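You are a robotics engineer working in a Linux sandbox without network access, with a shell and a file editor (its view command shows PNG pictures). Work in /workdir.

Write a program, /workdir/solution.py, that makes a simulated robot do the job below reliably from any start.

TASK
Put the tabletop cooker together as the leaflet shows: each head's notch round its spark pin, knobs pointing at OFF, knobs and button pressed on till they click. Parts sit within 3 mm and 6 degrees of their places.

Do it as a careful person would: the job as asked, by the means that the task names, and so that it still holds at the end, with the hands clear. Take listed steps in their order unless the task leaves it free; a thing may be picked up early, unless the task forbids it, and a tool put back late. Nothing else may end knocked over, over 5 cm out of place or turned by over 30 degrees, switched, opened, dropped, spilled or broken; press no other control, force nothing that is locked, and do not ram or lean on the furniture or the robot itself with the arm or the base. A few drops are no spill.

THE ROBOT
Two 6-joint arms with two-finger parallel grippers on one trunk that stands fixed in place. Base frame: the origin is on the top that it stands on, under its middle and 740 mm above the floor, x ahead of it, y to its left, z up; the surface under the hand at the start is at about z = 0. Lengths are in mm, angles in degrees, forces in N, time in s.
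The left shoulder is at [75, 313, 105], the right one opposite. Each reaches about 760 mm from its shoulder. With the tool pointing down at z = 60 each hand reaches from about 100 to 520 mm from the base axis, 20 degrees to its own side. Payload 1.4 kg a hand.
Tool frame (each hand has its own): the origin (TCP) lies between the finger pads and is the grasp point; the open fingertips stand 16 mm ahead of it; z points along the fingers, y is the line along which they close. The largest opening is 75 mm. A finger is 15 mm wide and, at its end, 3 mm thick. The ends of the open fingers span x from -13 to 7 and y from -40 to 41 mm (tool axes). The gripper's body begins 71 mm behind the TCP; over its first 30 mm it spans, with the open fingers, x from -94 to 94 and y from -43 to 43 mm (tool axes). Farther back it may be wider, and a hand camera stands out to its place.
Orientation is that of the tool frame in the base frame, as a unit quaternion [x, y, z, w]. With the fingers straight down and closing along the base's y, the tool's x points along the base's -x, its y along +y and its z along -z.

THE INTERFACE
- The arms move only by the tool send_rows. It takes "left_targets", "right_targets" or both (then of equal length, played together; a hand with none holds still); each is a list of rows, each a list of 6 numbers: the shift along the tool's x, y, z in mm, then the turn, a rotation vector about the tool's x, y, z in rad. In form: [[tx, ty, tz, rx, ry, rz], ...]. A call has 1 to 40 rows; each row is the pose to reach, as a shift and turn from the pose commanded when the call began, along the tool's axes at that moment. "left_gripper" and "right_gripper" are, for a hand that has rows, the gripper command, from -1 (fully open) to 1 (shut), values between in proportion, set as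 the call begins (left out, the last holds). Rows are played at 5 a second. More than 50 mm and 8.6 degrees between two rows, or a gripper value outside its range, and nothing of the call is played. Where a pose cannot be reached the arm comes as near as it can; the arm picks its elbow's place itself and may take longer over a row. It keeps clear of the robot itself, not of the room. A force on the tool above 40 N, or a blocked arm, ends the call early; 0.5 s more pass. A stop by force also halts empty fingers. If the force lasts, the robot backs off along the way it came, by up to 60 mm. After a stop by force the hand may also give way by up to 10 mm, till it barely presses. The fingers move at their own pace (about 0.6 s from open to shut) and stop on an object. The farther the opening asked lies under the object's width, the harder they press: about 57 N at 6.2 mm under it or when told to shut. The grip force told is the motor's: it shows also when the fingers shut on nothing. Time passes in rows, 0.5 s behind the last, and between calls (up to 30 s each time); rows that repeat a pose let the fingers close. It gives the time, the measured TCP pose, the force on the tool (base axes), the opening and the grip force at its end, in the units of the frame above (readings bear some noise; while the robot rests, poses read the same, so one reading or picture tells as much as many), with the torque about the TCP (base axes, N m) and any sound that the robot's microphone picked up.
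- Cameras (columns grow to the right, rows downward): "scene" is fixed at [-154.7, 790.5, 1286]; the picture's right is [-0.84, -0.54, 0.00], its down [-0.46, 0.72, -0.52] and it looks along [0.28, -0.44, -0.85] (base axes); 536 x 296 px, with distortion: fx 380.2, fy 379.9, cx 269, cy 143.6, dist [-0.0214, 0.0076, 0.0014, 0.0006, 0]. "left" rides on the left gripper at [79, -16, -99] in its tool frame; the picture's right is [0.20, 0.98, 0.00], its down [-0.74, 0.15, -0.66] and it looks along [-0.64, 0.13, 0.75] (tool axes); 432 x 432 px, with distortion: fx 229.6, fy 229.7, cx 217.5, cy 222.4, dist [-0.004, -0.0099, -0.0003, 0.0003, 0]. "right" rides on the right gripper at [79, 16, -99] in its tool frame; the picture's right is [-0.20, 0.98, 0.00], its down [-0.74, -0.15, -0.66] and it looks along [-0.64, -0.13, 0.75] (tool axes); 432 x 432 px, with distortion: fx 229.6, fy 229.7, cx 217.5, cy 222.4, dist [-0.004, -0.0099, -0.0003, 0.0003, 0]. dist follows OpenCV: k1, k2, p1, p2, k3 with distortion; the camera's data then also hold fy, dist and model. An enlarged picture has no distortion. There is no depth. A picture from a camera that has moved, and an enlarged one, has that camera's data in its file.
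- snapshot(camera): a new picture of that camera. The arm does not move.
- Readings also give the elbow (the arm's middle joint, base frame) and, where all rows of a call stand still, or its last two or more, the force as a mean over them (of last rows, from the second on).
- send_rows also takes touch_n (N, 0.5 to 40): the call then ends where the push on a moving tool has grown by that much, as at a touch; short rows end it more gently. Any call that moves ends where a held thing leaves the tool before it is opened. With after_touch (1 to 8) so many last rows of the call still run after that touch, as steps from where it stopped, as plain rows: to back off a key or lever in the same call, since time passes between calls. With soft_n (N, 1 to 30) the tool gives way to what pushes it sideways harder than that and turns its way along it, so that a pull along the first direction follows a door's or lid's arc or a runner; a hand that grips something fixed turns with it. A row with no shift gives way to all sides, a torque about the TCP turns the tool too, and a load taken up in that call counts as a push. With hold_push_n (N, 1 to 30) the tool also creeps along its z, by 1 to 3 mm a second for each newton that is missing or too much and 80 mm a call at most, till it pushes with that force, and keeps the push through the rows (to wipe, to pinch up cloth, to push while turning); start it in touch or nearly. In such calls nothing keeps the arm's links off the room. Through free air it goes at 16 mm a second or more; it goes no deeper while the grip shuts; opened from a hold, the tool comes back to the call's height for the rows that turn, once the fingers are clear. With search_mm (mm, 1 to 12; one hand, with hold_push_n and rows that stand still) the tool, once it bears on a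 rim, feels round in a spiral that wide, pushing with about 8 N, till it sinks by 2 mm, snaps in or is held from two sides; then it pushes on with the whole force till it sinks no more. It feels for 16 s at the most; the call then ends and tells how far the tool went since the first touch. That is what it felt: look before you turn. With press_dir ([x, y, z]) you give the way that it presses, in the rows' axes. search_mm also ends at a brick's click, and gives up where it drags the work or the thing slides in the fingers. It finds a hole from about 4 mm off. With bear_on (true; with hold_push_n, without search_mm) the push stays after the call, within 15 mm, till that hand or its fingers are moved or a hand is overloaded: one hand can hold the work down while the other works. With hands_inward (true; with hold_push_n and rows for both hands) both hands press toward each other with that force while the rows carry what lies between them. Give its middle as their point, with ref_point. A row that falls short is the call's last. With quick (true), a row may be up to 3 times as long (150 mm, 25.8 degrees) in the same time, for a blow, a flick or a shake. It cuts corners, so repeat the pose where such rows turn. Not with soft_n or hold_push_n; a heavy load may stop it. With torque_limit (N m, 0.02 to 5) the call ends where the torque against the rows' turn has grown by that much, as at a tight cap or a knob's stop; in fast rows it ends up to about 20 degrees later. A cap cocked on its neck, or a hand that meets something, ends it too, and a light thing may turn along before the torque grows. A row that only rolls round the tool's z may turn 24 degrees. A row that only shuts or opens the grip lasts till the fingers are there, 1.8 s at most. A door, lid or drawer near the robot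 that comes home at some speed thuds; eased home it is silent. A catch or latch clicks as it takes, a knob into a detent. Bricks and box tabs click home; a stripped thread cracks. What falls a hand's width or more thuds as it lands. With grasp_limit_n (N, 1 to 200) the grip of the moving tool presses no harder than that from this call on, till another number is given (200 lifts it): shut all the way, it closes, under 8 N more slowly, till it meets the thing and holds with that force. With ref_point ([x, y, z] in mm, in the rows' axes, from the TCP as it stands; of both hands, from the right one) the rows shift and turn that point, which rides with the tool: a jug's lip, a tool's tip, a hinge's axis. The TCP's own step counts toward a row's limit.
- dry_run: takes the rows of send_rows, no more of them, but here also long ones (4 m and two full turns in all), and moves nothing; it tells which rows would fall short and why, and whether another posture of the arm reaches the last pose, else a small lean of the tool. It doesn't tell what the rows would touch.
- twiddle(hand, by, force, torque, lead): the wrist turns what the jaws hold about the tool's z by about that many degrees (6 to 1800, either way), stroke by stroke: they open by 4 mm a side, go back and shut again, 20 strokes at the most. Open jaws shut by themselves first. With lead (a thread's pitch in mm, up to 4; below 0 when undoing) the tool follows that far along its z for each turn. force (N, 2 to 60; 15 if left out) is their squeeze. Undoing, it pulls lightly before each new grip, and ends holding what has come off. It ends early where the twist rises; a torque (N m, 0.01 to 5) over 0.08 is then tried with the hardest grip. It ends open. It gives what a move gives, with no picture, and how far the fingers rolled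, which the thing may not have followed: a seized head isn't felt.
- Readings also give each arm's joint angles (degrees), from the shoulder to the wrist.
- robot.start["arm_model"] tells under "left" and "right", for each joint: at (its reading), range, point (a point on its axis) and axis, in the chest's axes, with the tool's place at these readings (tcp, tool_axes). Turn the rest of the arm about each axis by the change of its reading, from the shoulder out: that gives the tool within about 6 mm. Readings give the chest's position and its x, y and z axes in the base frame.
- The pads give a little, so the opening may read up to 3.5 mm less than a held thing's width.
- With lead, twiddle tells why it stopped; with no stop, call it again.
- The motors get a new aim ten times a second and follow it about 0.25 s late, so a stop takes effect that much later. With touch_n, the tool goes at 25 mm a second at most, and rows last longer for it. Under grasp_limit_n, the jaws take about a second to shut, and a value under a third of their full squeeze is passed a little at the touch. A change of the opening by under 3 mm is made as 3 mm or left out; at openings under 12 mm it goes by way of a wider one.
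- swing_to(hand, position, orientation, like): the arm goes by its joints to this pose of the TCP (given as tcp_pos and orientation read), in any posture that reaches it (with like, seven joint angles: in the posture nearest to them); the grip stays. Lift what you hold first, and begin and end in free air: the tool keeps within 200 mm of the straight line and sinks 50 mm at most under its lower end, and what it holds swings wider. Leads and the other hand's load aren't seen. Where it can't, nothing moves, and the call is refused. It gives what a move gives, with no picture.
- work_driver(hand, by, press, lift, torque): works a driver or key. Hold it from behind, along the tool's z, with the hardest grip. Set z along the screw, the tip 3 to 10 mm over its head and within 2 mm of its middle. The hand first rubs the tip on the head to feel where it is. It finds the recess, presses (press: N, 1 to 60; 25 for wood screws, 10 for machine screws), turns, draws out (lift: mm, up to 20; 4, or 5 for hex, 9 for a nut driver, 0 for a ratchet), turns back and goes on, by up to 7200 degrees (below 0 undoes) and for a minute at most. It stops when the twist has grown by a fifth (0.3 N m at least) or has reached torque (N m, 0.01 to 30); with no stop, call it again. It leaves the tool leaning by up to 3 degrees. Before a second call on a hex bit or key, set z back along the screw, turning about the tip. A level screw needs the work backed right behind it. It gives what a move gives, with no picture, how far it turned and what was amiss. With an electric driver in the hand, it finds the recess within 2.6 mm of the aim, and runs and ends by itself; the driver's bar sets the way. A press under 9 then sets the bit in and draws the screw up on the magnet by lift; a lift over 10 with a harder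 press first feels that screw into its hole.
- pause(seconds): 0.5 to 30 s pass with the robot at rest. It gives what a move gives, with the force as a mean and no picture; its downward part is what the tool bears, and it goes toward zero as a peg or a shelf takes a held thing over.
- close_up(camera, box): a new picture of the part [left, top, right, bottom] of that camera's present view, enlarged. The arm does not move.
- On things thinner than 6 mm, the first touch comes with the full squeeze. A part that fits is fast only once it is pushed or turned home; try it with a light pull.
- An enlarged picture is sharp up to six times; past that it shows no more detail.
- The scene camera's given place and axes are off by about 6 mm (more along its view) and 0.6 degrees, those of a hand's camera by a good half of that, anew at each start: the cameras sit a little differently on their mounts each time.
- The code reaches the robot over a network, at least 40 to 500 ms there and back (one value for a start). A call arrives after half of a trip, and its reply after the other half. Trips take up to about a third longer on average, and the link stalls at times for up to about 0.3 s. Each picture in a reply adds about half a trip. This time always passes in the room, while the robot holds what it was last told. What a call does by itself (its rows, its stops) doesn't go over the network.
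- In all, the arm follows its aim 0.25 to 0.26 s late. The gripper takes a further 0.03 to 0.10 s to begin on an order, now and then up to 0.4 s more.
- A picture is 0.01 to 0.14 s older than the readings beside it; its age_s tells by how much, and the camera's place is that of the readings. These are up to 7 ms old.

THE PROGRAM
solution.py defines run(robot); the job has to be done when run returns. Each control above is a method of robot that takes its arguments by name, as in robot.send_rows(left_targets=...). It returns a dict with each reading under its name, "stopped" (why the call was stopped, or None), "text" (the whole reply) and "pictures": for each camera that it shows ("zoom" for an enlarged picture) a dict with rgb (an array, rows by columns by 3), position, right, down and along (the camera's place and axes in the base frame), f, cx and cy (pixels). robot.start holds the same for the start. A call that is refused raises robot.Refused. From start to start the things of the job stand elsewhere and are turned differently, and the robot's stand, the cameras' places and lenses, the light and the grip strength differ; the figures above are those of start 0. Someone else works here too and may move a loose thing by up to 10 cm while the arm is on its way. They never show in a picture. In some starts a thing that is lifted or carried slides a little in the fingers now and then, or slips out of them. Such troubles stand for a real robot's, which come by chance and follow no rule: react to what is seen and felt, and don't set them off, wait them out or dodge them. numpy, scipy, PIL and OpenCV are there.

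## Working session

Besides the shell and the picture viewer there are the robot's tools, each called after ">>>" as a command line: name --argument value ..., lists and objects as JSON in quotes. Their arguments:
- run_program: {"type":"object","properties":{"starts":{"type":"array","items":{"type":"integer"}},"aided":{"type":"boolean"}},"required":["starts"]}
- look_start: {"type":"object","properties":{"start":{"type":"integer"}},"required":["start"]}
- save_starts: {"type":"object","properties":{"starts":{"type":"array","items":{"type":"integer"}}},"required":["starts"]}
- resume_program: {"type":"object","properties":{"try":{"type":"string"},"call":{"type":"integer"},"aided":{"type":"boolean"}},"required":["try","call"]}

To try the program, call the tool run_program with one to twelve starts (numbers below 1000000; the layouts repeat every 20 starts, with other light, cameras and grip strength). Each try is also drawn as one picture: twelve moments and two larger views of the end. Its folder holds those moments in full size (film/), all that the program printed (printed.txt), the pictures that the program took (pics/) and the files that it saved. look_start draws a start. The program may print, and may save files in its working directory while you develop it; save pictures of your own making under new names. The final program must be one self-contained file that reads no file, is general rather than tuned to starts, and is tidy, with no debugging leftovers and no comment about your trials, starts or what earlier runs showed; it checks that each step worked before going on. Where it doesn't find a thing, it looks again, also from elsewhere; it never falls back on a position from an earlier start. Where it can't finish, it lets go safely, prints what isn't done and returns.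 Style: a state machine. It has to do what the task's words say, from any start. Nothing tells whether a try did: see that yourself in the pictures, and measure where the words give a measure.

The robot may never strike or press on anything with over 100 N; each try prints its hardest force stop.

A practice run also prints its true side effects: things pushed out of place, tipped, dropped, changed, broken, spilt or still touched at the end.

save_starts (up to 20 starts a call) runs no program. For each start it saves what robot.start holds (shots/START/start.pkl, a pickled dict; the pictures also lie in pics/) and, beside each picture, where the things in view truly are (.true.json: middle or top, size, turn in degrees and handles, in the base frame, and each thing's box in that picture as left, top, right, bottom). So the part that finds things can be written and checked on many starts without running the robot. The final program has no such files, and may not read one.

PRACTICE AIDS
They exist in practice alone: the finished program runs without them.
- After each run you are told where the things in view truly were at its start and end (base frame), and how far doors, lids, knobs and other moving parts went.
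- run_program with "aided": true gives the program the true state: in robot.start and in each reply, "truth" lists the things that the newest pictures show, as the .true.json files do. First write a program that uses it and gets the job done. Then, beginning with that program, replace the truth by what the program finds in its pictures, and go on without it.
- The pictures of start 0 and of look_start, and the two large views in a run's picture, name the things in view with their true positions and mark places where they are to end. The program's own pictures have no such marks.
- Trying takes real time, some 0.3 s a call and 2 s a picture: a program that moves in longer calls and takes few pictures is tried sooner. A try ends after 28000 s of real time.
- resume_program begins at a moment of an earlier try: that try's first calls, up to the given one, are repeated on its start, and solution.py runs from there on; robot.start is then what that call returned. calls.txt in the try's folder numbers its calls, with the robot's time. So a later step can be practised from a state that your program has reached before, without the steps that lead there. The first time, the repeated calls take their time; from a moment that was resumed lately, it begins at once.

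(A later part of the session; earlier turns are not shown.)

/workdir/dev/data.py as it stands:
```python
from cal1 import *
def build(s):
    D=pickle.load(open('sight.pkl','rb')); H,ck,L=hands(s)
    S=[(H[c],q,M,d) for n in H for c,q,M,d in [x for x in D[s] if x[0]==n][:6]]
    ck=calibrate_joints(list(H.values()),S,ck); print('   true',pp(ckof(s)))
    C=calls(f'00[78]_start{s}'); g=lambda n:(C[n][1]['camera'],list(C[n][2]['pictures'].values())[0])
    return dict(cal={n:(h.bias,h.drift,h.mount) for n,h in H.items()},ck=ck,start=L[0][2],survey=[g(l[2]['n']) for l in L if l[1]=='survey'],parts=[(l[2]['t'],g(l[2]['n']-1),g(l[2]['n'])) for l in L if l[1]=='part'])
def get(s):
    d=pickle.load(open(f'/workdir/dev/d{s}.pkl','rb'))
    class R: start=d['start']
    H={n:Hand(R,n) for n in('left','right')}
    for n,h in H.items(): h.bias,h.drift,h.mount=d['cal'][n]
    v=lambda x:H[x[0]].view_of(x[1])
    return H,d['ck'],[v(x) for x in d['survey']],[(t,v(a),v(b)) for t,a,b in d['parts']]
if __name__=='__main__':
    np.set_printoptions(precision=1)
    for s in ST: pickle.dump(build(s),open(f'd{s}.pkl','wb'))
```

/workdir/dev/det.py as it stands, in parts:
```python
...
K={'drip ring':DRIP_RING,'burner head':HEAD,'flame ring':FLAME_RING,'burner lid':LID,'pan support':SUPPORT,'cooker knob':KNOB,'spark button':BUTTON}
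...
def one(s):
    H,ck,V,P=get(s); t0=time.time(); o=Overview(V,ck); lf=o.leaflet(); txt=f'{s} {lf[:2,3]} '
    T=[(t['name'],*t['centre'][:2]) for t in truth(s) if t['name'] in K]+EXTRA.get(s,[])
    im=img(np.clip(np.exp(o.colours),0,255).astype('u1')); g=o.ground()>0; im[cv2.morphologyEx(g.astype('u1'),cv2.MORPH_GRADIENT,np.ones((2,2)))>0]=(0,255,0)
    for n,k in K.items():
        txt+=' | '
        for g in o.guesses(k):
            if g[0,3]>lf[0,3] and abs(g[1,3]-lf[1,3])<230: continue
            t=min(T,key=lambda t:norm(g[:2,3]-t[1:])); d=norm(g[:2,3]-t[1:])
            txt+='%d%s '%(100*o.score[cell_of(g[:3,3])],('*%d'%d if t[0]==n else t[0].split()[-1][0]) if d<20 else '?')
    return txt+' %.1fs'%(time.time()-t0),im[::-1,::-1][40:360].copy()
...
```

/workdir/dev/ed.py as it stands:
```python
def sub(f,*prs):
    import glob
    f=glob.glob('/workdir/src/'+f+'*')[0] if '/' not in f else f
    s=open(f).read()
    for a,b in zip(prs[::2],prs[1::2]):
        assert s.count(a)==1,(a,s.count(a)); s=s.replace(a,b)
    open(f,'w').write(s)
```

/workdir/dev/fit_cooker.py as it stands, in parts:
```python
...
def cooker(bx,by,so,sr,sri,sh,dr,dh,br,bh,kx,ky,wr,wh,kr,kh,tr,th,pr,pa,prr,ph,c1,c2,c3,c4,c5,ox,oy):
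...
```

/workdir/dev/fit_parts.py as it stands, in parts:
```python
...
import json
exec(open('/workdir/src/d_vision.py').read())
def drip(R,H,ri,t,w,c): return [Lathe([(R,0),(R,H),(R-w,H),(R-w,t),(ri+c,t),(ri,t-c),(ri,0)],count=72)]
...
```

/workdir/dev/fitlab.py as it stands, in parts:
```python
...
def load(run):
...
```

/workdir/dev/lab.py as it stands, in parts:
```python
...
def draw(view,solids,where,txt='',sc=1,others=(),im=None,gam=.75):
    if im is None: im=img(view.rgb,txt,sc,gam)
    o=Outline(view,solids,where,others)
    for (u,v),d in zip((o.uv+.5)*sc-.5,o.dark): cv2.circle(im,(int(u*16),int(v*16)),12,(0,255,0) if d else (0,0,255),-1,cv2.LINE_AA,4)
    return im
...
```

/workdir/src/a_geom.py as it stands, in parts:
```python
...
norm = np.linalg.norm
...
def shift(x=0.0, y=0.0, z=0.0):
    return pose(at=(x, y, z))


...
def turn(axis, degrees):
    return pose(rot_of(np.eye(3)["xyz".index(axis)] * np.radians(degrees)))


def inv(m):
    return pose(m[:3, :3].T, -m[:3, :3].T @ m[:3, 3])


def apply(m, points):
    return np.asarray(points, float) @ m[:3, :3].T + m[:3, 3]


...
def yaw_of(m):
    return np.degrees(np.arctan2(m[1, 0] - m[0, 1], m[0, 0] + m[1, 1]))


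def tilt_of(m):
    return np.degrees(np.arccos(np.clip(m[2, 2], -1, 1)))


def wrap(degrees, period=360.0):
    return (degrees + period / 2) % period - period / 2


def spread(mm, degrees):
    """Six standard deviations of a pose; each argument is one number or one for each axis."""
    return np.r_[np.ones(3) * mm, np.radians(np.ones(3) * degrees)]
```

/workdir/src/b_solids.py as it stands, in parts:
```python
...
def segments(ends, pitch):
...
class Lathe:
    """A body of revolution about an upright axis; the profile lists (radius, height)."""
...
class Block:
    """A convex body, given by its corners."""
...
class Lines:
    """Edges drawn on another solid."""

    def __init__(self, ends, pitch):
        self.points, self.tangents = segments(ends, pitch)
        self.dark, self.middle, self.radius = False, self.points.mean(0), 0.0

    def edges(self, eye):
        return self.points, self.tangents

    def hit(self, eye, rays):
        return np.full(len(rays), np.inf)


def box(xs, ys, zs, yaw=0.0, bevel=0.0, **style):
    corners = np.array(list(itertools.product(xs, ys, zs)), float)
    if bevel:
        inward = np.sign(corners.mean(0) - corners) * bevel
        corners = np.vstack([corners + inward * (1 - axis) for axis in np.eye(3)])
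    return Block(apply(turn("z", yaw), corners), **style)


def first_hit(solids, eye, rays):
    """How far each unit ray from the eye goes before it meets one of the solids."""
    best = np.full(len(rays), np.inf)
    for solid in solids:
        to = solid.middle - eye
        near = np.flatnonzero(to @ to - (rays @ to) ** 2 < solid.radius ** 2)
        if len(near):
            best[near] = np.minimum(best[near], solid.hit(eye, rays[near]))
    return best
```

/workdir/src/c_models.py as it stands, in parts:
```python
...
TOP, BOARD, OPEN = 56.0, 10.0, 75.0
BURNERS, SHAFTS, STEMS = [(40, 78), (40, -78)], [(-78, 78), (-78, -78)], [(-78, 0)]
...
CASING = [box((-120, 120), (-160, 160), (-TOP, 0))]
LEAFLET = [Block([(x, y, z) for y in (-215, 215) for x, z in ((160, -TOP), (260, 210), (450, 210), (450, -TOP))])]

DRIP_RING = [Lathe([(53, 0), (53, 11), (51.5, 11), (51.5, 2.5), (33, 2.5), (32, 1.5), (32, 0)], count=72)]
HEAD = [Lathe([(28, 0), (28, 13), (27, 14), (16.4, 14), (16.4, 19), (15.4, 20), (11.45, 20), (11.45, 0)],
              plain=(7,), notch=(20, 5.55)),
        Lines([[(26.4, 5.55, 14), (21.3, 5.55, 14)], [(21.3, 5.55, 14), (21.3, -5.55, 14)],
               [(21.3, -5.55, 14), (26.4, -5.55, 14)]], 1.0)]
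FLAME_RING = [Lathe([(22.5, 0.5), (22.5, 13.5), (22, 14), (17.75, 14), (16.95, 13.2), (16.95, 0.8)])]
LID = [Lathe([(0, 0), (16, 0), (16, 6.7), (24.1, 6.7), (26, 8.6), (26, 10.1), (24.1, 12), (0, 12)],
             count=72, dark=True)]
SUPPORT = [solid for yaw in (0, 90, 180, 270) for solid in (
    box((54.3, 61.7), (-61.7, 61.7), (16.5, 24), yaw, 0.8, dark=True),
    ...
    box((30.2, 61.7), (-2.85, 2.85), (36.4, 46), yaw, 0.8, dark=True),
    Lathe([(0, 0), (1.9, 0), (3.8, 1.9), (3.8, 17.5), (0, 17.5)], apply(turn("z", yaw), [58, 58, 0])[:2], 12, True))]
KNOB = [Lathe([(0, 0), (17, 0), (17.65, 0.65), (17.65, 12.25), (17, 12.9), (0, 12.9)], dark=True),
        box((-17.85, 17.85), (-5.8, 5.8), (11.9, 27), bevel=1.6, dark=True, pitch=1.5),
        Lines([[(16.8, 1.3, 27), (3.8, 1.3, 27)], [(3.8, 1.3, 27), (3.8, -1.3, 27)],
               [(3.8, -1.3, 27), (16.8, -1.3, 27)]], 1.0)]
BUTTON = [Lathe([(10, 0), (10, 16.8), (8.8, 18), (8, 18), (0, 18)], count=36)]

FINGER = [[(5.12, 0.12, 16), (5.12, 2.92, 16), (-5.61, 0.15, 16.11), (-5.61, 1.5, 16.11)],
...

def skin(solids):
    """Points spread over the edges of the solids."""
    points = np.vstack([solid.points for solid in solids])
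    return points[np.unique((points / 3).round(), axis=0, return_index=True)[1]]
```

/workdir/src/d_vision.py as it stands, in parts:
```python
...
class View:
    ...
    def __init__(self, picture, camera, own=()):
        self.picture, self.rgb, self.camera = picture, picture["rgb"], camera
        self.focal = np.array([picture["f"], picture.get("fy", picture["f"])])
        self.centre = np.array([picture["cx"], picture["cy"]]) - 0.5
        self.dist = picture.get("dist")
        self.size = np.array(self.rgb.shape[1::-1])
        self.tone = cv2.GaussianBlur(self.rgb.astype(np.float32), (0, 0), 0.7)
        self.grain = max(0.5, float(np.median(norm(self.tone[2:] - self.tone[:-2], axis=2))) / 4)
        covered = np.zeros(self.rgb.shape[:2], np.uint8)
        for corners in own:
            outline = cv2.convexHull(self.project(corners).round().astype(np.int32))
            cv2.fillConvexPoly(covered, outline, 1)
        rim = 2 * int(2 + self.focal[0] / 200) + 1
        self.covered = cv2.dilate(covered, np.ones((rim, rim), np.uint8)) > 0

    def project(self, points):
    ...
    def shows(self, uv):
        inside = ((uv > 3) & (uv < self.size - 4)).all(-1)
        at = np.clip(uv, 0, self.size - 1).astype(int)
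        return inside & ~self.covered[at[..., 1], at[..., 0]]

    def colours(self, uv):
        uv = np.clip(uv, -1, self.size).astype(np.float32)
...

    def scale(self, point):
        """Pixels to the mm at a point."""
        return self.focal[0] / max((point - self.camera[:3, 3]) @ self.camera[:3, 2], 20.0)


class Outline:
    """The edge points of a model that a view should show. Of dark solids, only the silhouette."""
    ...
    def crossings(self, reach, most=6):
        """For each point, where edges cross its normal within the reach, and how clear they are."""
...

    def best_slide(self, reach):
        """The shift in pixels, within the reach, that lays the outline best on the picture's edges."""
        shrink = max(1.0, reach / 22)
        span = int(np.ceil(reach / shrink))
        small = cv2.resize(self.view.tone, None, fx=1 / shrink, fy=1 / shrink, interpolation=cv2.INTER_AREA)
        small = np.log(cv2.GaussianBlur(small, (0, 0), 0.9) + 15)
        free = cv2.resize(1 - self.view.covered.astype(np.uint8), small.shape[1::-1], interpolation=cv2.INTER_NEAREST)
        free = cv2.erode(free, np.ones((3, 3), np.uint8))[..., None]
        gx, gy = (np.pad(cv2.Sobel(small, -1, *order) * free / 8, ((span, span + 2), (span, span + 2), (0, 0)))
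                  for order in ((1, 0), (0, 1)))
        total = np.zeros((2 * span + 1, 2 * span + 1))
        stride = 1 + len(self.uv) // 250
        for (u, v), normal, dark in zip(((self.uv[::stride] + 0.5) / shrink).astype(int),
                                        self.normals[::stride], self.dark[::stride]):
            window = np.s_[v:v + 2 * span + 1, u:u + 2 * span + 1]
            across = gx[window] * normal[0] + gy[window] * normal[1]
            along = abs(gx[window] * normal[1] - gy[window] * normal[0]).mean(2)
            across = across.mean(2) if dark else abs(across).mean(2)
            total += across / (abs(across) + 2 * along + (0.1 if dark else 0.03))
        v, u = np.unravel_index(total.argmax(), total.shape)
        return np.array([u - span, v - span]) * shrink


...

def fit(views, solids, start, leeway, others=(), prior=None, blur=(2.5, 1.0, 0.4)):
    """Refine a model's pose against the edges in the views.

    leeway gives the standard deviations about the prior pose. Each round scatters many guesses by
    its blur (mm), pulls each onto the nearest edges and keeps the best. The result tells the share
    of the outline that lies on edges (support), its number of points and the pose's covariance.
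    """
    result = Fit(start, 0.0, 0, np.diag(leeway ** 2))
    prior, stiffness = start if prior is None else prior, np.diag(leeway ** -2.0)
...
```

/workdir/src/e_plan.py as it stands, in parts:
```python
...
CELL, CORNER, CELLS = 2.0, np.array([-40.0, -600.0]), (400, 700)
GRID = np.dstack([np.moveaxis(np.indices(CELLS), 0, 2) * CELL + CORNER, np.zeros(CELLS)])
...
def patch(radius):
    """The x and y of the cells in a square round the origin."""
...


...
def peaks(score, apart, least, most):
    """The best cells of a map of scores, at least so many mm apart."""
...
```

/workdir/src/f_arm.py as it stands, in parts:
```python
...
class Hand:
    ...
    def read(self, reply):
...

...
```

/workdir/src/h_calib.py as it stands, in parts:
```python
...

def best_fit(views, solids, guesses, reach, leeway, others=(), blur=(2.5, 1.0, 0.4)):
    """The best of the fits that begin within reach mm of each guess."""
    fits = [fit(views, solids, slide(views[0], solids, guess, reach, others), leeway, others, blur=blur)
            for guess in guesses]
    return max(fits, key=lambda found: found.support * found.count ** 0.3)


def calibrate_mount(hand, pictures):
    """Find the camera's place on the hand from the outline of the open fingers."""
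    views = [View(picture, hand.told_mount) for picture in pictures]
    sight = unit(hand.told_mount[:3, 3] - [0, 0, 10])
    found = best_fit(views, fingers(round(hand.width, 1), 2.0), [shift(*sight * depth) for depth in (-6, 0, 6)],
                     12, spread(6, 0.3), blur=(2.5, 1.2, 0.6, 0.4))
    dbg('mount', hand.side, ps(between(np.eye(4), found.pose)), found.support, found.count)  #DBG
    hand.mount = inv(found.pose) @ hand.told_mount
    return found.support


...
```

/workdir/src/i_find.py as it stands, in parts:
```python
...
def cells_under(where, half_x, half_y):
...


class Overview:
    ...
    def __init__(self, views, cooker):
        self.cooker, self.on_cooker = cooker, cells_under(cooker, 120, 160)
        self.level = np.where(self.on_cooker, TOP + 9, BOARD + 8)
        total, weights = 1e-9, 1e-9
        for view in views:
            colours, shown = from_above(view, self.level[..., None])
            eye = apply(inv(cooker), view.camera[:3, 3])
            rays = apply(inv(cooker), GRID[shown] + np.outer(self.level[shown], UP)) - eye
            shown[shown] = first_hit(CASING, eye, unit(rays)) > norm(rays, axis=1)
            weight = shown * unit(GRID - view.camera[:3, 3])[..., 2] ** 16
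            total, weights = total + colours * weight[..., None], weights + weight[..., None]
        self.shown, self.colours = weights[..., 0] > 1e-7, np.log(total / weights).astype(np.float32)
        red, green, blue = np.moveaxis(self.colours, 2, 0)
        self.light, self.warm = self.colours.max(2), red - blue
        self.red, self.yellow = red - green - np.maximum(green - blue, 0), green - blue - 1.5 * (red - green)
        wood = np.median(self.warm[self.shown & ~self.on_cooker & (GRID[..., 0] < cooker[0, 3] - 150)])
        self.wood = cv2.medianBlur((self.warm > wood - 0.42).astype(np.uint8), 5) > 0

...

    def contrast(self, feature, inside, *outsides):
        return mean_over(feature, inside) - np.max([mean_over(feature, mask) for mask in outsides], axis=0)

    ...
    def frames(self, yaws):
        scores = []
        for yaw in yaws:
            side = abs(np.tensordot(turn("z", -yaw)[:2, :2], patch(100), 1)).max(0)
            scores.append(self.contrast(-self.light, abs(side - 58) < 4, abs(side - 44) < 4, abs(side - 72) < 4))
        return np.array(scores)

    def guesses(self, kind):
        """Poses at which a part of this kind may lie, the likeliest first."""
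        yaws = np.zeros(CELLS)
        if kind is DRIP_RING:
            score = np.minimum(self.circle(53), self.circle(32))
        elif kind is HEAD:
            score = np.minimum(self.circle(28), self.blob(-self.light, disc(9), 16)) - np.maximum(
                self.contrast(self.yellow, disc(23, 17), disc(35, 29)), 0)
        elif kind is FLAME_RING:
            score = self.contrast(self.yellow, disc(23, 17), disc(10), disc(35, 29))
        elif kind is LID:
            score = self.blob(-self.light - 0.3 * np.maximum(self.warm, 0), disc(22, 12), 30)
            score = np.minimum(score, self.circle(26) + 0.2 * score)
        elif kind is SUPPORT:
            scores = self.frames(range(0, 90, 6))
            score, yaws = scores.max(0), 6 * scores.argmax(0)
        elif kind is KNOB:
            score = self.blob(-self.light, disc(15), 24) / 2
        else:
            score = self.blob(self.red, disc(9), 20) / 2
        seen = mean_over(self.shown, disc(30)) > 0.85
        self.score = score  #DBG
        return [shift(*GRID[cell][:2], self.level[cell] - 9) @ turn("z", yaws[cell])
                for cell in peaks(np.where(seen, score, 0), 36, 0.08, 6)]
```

View /workdir/dev/m.png

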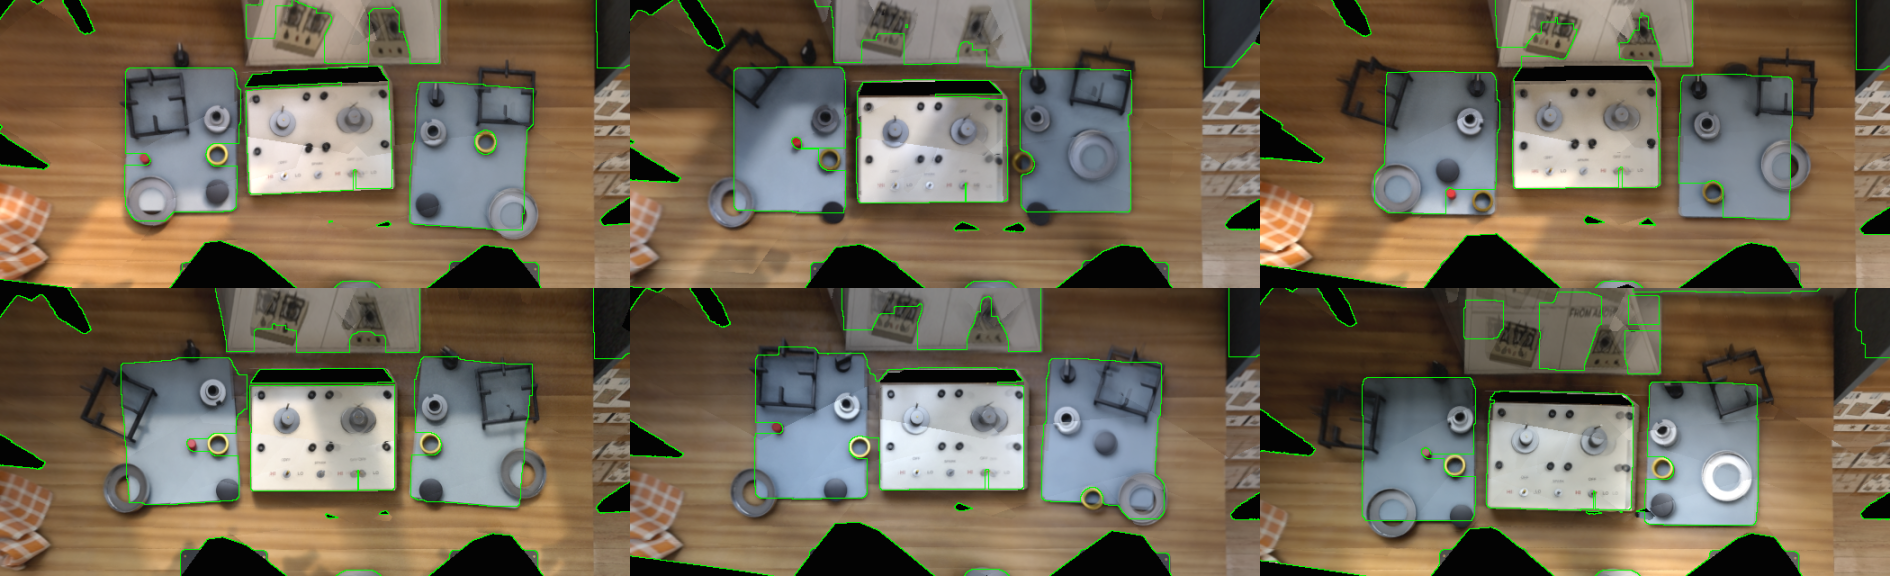

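```bash
cd /workdir/dev; python3 - <<'E'
from ed import sub
sub('c_','''DRIP_RING = [Lathe([(53, 0), (53, 11), (51.5, 11), (51.5, 2.5), (33, 2.5), (32, 1.5), (32, 0)], count=72)]
HEAD = [Lathe([(28, 0), (28, 13), (27, 14), (16.4, 14), (16.4, 19), (15.4, 20), (11.45, 20), (11.45, 0)],
              plain=(7,), notch=(20, 5.55)),
        Lines([[(26.4, 5.55, 14), (21.3, 5.55, 14)], [(21.3, 5.55, 14), (21.3, -5.55, 14)],
               [(21.3, -5.55, 14), (26.4, -5.55, 14)]], 1.0)]
FLAME_RING = [Lathe([(22.5, 0.5), (22.5, 13.5), (22, 14), (17.75, 14), (16.95, 13.2), (16.95, 0.8)])]
LID = [Lathe([(0, 0), (16, 0), (16, 6.7), (24.1, 6.7), (26, 8.6), (26, 10.1), (24.1, 12), (0, 12)],
             count=72, dark=True)]
SUPPORT = [solid''','''
class Kind:
    """A kind of part. It looks the same when turned by its period; a round one has period 0."""

    def __init__(self, name, places, level, period, solids):
        self.name, self.period, self.solids = name, period, solids
        self.seats = [shift(x, y, level) for x, y in places]
        self.skin = skin(solids)
        self.radius, self.height = norm(self.skin[:, :2], axis=1).max(), max(s.points[:, 2].max() for s in solids)


DRIP_RING = Kind("drip ring", BURNERS, 0.0, 0, [
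    Lathe([(53, 0), (53, 11), (51.5, 11), (51.5, 2.5), (33, 2.5), (32, 1.5), (32, 0)], count=72)])
HEAD = Kind("burner head", BURNERS, 2.9, 360, [
    Lathe([(28, 0), (28, 13), (27, 14), (16.4, 14), (16.4, 19), (15.4, 20), (11.45, 20), (11.45, 0)],
          plain=(7,), notch=(20, 5.55)),
    Lines([(26.4, 5.55, 14), (21.3, 5.55, 14), (21.3, -5.55, 14), (26.4, -5.55, 14)])])
FLAME_RING = Kind("flame ring", BURNERS, 16.9, 0, [
    Lathe([(22.5, 0.5), (22.5, 13.5), (22, 14), (17.75, 14), (16.95, 13.2), (16.95, 0.8)])])
LID = Kind("lid", BURNERS, 24.2, 0, [
    Lathe([(0, 0), (16, 0), (16, 6.7), (24.1, 6.7), (26, 8.6), (26, 10.1), (24.1, 12), (0, 12)], count=72, dark=True)])
SUPPORT = Kind("pan support", BURNERS, 0.0, 90, [solid''',
'''12, True))]
KNOB = [Lathe([(0, 0), (17, 0), (17.65, 0.65), (17.65, 12.25), (17, 12.9), (0, 12.9)], dark=True),
        box((-17.85, 17.85), (-5.8, 5.8), (11.9, 27), bevel=1.6, dark=True, pitch=1.5),
        Lines([[(16.8, 1.3, 27), (3.8, 1.3, 27)], [(3.8, 1.3, 27), (3.8, -1.3, 27)],
               [(3.8, -1.3, 27), (16.8, -1.3, 27)]], 1.0)]
BUTTON = [Lathe([(10, 0), (10, 16.8), (8.8, 18), (8, 18), (0, 18)], count=36)]
''','''12, True))])
KNOB = Kind("knob", SHAFTS, 0.8, 360, [
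    Lathe([(0, 0), (17, 0), (17.65, 0.65), (17.65, 12.25), (17, 12.9), (0, 12.9)], dark=True),
    box((-17.85, 17.85), (-5.8, 5.8), (11.9, 27), bevel=1.6, dark=True, pitch=1.5),
    Lines([(16.8, 1.3, 27), (3.8, 1.3, 27), (3.8, -1.3, 27), (16.8, -1.3, 27)])])
BUTTON = Kind("spark button", STEMS, 0.8, 0, [
    Lathe([(10, 0), (10, 16.8), (8.8, 18), (8, 18), (0, 18)], count=36)])
ORDER = [DRIP_RING, HEAD, FLAME_RING, LID, SUPPORT, KNOB, BUTTON]
''','''def skin(solids):
    """Points spread over the edges of the solids."""
    points = np.vstack([solid.points for solid in solids])
    return points[np.unique((points / 3).round(), axis=0, return_index=True)[1]]


''','',
'''LEAFLET = [Block([(x, y, z) for y in (-215, 215) for x, z in ((160, -TOP), (260, 210), (450, 210), (450, -TOP))])]
''','''LEAFLET = [Block([(x, y, z) for y in (-212, 212) for x, z in ((5, 0), (95, 270), (220, 270), (220, 0))])]
ARM_FOOT = [Lathe([(48, 0), (48, 150), (0, 150)])]
''')
sub('b_','''    """Edges drawn on another solid."""

    def __init__(self, ends, pitch):
        self.points, self.tangents = segments(ends, pitch)''','''    """A chain of edges on another solid: the mark that tells which way a part points."""

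    def __init__(self, corners):
        self.points, self.tangents = segments(list(zip(corners, corners[1:])), 1.0)''',
'def first_hit(','''def skin(solids):
    """Points spread over the edges of the solids."""
    points = np.vstack([solid.points for solid in solids])
    return points[np.unique((points / 2).round(), axis=0, return_index=True)[1]]


def first_hit(''')
sub('i_','''        self.shown, self.colours = weights[..., 0] > 1e-7, np.log(total / weights).astype(np.float32)
''','''        self.shown, self.colours = weights[..., 0] > 1e-7, np.log(total / weights).astype(np.float32)
        self.colours[~self.shown] = np.median(self.colours[self.shown], axis=0)
''')
s=open('/workdir/src/i_find.py').read()
a=s.index('        self.wood = cv2'); b=s.index('    def contrast')
s=s[:a]+'''        self.pale = np.where(self.shown & ~self.on_cooker, self.warm < wood - 0.42, 0.3)

    def pale_sheet(self, depth, width, yaw):
        """How well a pale rectangle fits round each cell, given as the middle of its near edge."""
        x, y = np.tensordot(turn("z", -yaw)[:2, :2], patch(np.hypot(depth, width / 2) + 20), 1)
        beyond = np.maximum(abs(x - depth / 2) - depth / 2, abs(y) - width / 2)
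        return self.contrast(self.pale, abs(beyond + 8) < 8, abs(beyond - 8) < 8)

    def leaflet(self):
        """The pose of the middle of the leaflet's foot, behind the cooker."""
        score = np.where(cells_under(self.cooker @ shift(230), 115, 150), self.pale_sheet(100, 420, 0), -1)
        return shift(*GRID[peaks(score, 0, -2, 1)[0]])

    def ground(self):
        """The heights of the bare table and of the drying boards on it."""
        yaws, heights = range(-10, 11, 2), np.zeros(CELLS)
        scores = np.array([self.pale_sheet(320, 250, yaw) for yaw in yaws])
        for cell in peaks(scores.max(0), 300, 0.4, 2):
            heights[cells_under(shift(*GRID[cell]) @ turn("z", yaws[scores.argmax(0)[cell]]) @ shift(163), 161, 126)] = BOARD
        return heights

'''+s[b:]
a=s.index('            side = abs('); b=s.index('        return np.array(scores)')
s=s[:a]+'''            x, y = np.tensordot(turn("z", -yaw)[:2, :2], patch(100), 1)
            bars = [self.contrast(-self.light, *((abs(a - at) < 4) & (abs(b) < 48) for at in (58, 44, 72)))
                    for a, b in ((x, y), (-x, y), (y, x), (-y, x))]
            scores.append(np.sort(bars, 0)[:2].mean(0))
'''+s[b:]
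s=s.replace('36, 0.08, 6)','36, 0.12, 12)')
open('/workdir/src/i_find.py','w').write(s)

s=open('/workdir/src/d_vision.py').read()
a=s.index('    def best_slide'); b=s.index('def fit(')
s=s[:a]+'''    def agreement(self):
        """The share of the outline that lies on edges as it stands."""
        if len(self.uv) < 6:
            return 0.0
        place, clear = self.crossings(4)
        return (clear / (1 + (place / 2) ** 4)).max(1).mean()

    def best_slide(self, reach):
        """The shift in pixels, within the reach, that lays the outline best on edges, and its score."""
        shrink = max(1.0, round(reach / 11) / 2)
        span, stride = int(np.ceil(reach / shrink)), 1 + len(self.uv) // 200
        slopes = np.pad(self.view.slopes(shrink), ((0, 0), (0, 0), (span, span + 2), (span, span + 2)))
        total, cells = 0.0, ((self.uv[::stride] + 0.5) / shrink).astype(int)
        for (u, v), (nx, ny), dark in zip(cells, self.normals[::stride].tolist(), self.dark[::stride]):
            gx, gy = slopes[..., v:v + 2 * span + 1, u:u + 2 * span + 1]
            across, along = gx * nx + gy * ny, abs(gx * ny - gy * nx).sum(0)
            across = across.sum(0) if dark else abs(across).sum(0)
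            total = total + across / (abs(across) + 2 * along + (0.3 if dark else 0.09))
        v, u = np.unravel_index(total.argmax(), total.shape)
        return np.array([u - span, v - span]) * shrink, total.max() / len(cells)


Fit = collections.namedtuple("Fit", "pose support count doubt")


def slide(view, solids, where, reach, others=()):
    """The pose shifted across the view, by at most reach mm, to where it matches best, and its score."""
    outline = Outline(view, solids, where, others)
    if len(outline.uv) < 10:
        return where, 0.0
    scale = view.scale(apply(where, outline.points.mean(0)))
    pixels, score = outline.best_slide(reach * scale)
    return shift(*view.camera[:3, :2] @ pixels / scale) @ where, score


'''+s[b:]
s=s.replace('''    def scale(self, point):''','''    def slopes(self, shrink):
        """The gradients along columns and rows of each colour of the shrunken picture."""
        if shrink not in self.shrunken:
            small = cv2.resize(self.tone, None, fx=1 / shrink, fy=1 / shrink, interpolation=cv2.INTER_AREA)
            small = np.log(cv2.GaussianBlur(small, (0, 0), 0.9) + 15)
            free = cv2.resize(np.uint8(~self.covered), small.shape[1::-1], interpolation=cv2.INTER_NEAREST)
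            free = cv2.erode(free, np.ones((3, 3), np.uint8))
            self.shrunken[shrink] = np.array([cv2.Sobel(small, -1, *order).transpose(2, 0, 1) * free / 8
                                              for order in ((1, 0), (0, 1))])
        return self.shrunken[shrink]

    def scale(self, point):''').replace('''        self.dist = picture.get("dist")
''','''        self.dist, self.shrunken = picture.get("dist"), {}
''')
s+='''def fits_near(views, solids, guesses, reach, leeway, others=(), blur=(3.0, 2.0, 1.0, 0.4)):
    """Fits that begin within reach mm of the likeliest of the guesses, the best first."""
    starts = sorted((slide(views[0], solids, guess, reach, others) for guess in guesses), key=lambda s: -s[1])
    fits = [fit(views, solids, start, leeway, others, blur=blur) for start, _ in starts[:10]]
    return sorted(fits, key=lambda found: -found.support * found.count / (found.count + 10))


'''
open('/workdir/src/d_vision.py','w').write(s)
s=open('/workdir/src/h_calib.py').read()
a=s.index('def best_fit'); b=s.index('def calibrate_mount'); s=s[:a]+s[b:]
s=s.replace('found = best_fit(','found = fits_near(').replace('                     12, spread(6, 0.3), blur=(2.5, 1.2, 0.6, 0.4))','                      12, spread(6, 0.3))[0]')
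open('/workdir/src/h_calib.py','w').write(s)
open('/workdir/src/i_find.py','a').write('''def mark_shown(view, kind, where, others=()):
    """How clearly the notch or pointer of a part at this pose shows."""
    return Outline(view, kind.solids[-1:], where, others).agreement() if kind.period == 360 else 0.0


def poses_of(view, kind, guess, others):
    """The ways in which a loose part may lie near the guess, the best first."""
    tilts = [np.eye(4)] + [turn("z", way) @ turn("y", 24) @ turn("z", -way)
                           for way in range(0, 360, 60) if kind.radius < 40]
    yaws = {KNOB: range(0, 360, 20), SUPPORT: (-6, -3, 0, 3, 6)}.get(kind, [0])
    middle = shift(z=kind.height / 2)
    guesses = [guess @ middle @ tilt @ turn("z", yaw) @ inv(middle) @ shift(z=-4) for tilt in tilts for yaw in yaws]
    fits = fits_near([view], kind.solids, guesses, 16, spread(10, 8), others)[:4]
    for found in fits:
        yaws = {HEAD: range(0, 360, 3), KNOB: (0, 180)}.get(kind, [0])
        where = max((found.pose @ turn("z", yaw) for yaw in yaws), key=lambda m: mark_shown(view, kind, m))
        yield fit([view], kind.solids, where, spread(5, 5), others, blur=(1.5, 0.8, 0.4))


''')
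E
export OMP_NUM_THREADS=1 OPENBLAS_NUM_THREADS=1; sed -i 's/for g in o.guesses(k):/for g in o.guesses(k)[:7]:/' det.py; python3 det.py | cut -d'|' -f1,5,6,7
cat > ex1.py <<'E'
from det import *
def one(s):
    H,ck,V,P=get(s); R=[]; rng=np.random.default_rng(s)
    for j,(t,v,z) in enumerate(P):
        k=K[t['name']]; g=shift(*t['centre'][:2]+rng.normal(size=2)*3,10)@turn('z',t['yaw']+90+rng.normal()*3 if k is SUPPORT else 0)
        if len(sys.argv)>1 and t['name'] not in sys.argv[1:]: continue
        t0=time.time(); F=list(poses_of(z,k,g,[(CASING,ck)])); f=max(F,key=lambda f:f.support); c=apply(f.pose,[0,0,k.height/2])
        R.append((t['name'],s,j,np.r_[c-t['centre'],tilt_of(f.pose)-t['tilt'],wrap(yaw_of(f.pose)-t['yaw']-90,k.period) if k.period else 0,f.support,mark_shown(z,k,f.pose),time.time()-t0,t['tilt']],f.pose,draw(z,k.solids,f.pose,f"{s}.{j} {f.support:.2f} t{tilt_of(f.pose):.0f}/{t['tilt']}",.7)))
    return R
if __name__=='__main__':
    R=sum(Pool(2).map(one,ST),[]); bad=[]; pickle.dump([r[:5] for r in R],open('ex1.pkl','wb'))
    for n in K:
        A=np.array([r[3] for r in R if r[0]==n])
        if not len(A): continue
        m=np.median(A,0); print(n,len(A),m,np.median(abs(A-m),0)*1.5,A[:,5].min())
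        for r in R:
            if r[0]==n and (abs(r[3]-m)[:6]>[8,9,6,4,6,.2]).any(): print('   ',r[1:4]); bad.append(r[5])
    out(bad[:24],6)
E
python3 ex1.py
```

```text
0 [534. 118.]  | 117*3 106*4 71k 71r 65? 57k 55?  | 69*10 54*8 18? 16? 16? 15? 12?  | 76*3 46h 38? 38*17 37h 36l 35?  
12 [536. 242.]  | 116*7 101*3 80k 78k 69r 53r  | 57*9 44*15 18? 17? 15? 13? 12?  | 70*4 68*8 43h 37l 36? 36? 34?  
2 [536.  32.]  | 103*2 83*7 55k 54k 51h  | 80*5 69*11 22? 13? 13? 12? 12?  | 69*13 52*4 51h 42? 40h 40? 36?  
24 [534. 118.]  | 116*5 107*8 76r 64k 59h 54r 54?  | 84*10 38*7 24? 18? 16? 15? 14?  | 77*4 60*14 60h 51l 40h 39? 37?  
25 [530.  48.]  | 90*4 82k 74k 69r 66r 59*9  | 83*6 58*6 16? 16? 14? 12? 12?  | 63*4 53h 42r 42? 41*5 39? 39?  
10 [534.  76.]  | 85*1 72r 70h 69*5 68k 67r 64k  | 81*8 75*8 22? 17? 17? 17? 17?  | 64*0 60*10 56h 47h 43r 40r 40?  
31 [540.  94.]  | 68*5 66*7 60k 53k 40?  | 58*11 46*8 23? 18? 17? 17? 13?  | 59*7 52h 47*7 40h 33? 33? 32?  
13 [488. 120.]  | 79k 70*4 70*3 69r 63k 58r 47?  | 53*10 45*2 18? 16? 16? 13? 13?  | 74*5 56*7 39? 39h 38r 34?  
16 [532.  46.]  | 115*1 92k 79k 75*6 49h 47h  | 92*5 87*9 15? 14? 12r 12? 12?  | 83*3 78*7 54h 41l 40? 38?  
39 [532. -14.]  | 96k 95*3 83k 59*4 54? 48r  | 97*6 67*5 31? 15? 14? 13? 13?  | 79*6 76*6 48h 43h 42? 39? 38r  
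47 [536.  88.]  | 104*2 55r 55k 53k 49r 49*10  | 73*8 50*7 13?  | 55l 53h 50*5 45*10 39h 38? 37?  
drip ring 42 [-1.42 -0.08  2.43  0.92  0.    0.62  0.    0.16  0.  ] [1.36 2.46 2.63 1.62 0.   0.07 0.   0.01 0.  ] 0.4226142168045044
    (0, 10, array([ 3.77,  0.2 , -9.99, 10.26,  0.  ,  0.47,  0.  ,  0.16,  0.  ]))
    (12, 11, array([-1.48,  2.69,  1.34,  6.74,  0.  ,  0.42,  0.  ,  0.16,  0.  ]))
    (25, 0, array([-0.41,  3.37, -5.91,  2.28,  0.  ,  0.54,  0.  ,  0.14,  0.  ]))
    (31, 9, array([ 1.94, -0.6 , -8.  , -7.47,  0.  ,  0.43,  0.  ,  0.15, 10.  ]))
    (39, 11, array([-1.1 , -2.74, -3.68,  0.68,  0.  ,  0.52,  0.  ,  0.17,  0.  ]))
burner head 22 [-1.57 -0.6   4.22  0.7   0.12  0.88  0.99  1.04  0.  ] [0.86 1.34 1.45 0.33 0.26 0.03 0.   0.02 0.  ] 0.7977659702301025
flame ring 21 [-1.05  0.3   4.06  0.58  0.    0.82  0.    0.66  0.  ] [0.85 3.02 0.85 0.29 0.   0.04 0.   0.03 0.  ] 0.7164748311042786
burner lid 42 [ 0.5   2.18 -2.47  0.48  0.    0.91  0.    0.26  0.  ] [1.17 2.04 1.03 0.74 0.   0.01 0.   0.01 0.  ] 0.5962357521057129
    (0, 4, array([  0.56,   2.22,  -2.92, -11.39,   0.  ,   0.9 ,   0.  ,   0.24,  26.  ]))
    (25, 14, array([-0.26, -2.52, -1.59,  0.81,  0.  ,  0.6 ,  0.  ,  0.26, 24.  ]))
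    (25, 15, array([ 2.28, -3.13, -5.98, -1.49,  0.  ,  0.61,  0.  ,  0.26, 24.  ]))
    (13, 4, array([ 0.54,  3.24, -2.45, 30.47,  0.  ,  0.89,  0.  ,  0.25,  0.  ]))
pan support 22 [ 0.69 -0.62 -1.65 -0.63  0.15  0.84  0.    0.85  4.  ] [1.7  5.75 2.15 0.91 0.32 0.04 0.   0.05 1.5 ] 0.49545565247535706
    (12, 6, array([-4.18,  2.69,  2.07, -2.76,  1.59,  0.5 ,  0.  ,  0.83,  5.  ]))
cooker knob 44 [-0.19 -0.41 -0.18  0.77  0.19  0.81  1.    1.02  0.  ] [0.76 1.74 2.51 0.34 0.45 0.06 0.   0.06 0.  ] 0.683269202709198
    (24, 8, array([  -2.18,   -2.7 ,    6.01,   39.54, -179.65,    0.7 ,    0.98,    1.03,    0.  ]))
    (31, 5, array([ -2.55,  -2.02, -11.38,  42.48, -11.28,   0.68,   0.85,   0.87,   0.  ]))
spark button 11 [-0.5   2.85 -0.58  1.02  0.    0.9   0.    0.45  0.  ] [0.99 1.27 0.98 0.39 0.   0.04 0.   0.03 0.  ] 0.8369573950767517
```

View /workdir/dev/m.png

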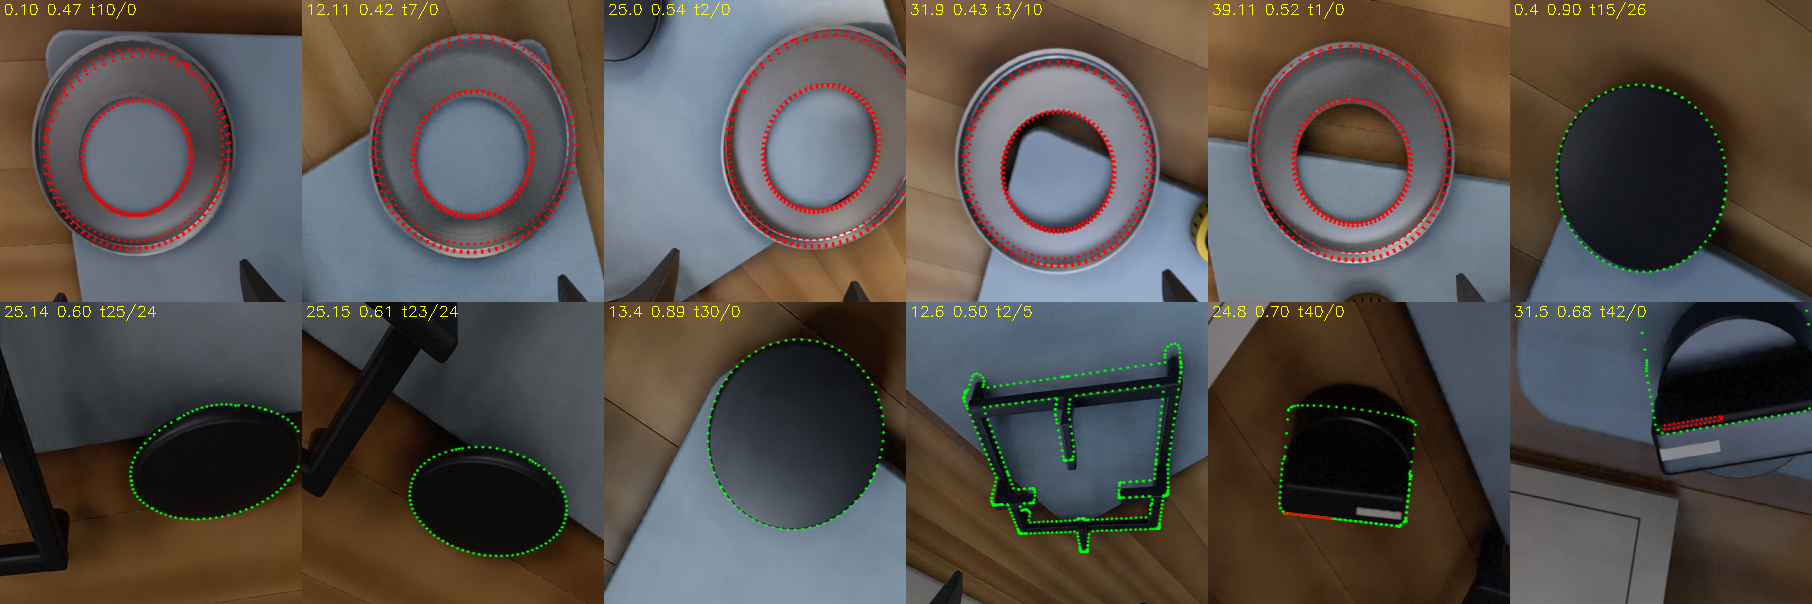

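```bash
cd /workdir/dev; export OMP_NUM_THREADS=1 OPENBLAS_NUM_THREADS=1; cat > prof.py <<'E'
from det import *
def profile(items,r0,r1,z0,z1,px=14):
    r,z=np.meshgrid(np.arange(r0,r1,1/px*2),np.arange(z1,z0,-1/px*2)); acc=0
    for v,W in items:
        g=np.log(v.tone+15); m=np.sqrt((cv2.Sobel(g,-1,1,0)**2+cv2.Sobel(g,-1,0,1)**2).mean(2))/8; m=(m/(m+.04)*~v.covered).astype('f4')
        for a in np.radians(np.arange(0,360,10)):
            uv=v.project(apply(W,np.dstack([r*np.cos(a),r*np.sin(a),z]))).astype('f4'); acc=acc+cv2.remap(m,uv[...,0],uv[...,1],1)
    acc=acc-.8*cv2.GaussianBlur(acc,(0,0),px*.6)
    im=cv2.applyColorMap(cv2.resize(cv2.normalize(acc,None,0,255,cv2.NORM_MINMAX).astype('u1'),None,fx=2,fy=2),cv2.COLORMAP_TURBO)
    for x in range(int(r0),int(r1),2): cv2.putText(im,str(x),(int((x-r0)*px),12),0,.35,(255,255,255)); im[::px,int((x-r0)*px)]=255
    for y in range(int(z0)+1,int(z1),2): cv2.putText(im,str(y),(0,int((z1-y)*px)),0,.35,(255,255,255))
    pk=(acc==cv2.dilate(acc,np.ones((7,7))))&(acc>np.percentile(acc,90)); print(np.c_[r[pk],z[pk],acc[pk]])
    return im
if __name__=='__main__':
    E=pickle.load(open('ex1.pkl','rb')); D={s:get(s)[3] for s in ST}
    it=[(D[s][j][2],W) for n,s,j,e,W in E if n=='drip ring' and e[5]>.55 and abs(e[2]-2.4)<3 and abs(e[3])<1.5]; print(len(it))
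    out([profile(it,28,57,-4,15,24)]+[img(it[i][0].rgb,'',1.5) for i in(0,3,5,9,12)],3,.9)
E
python3 prof.py
```

```text
21
[[ 49.58  15.   112.64]
 [ 51.5   13.92 160.19]
 [ 53.    11.42 251.3 ]
 [ 51.5   10.83 232.11]
 [ 53.08   8.17 154.12]
 [ 50.92   4.   188.65]
 [ 30.33   3.17 267.53]
 [ 51.5    2.67 190.41]
 [ 50.92   1.33 187.57]
 [ 52.75   0.17 145.32]
 [ 31.25  -0.33 157.35]
 [ 52.42  -1.5  143.58]]
```

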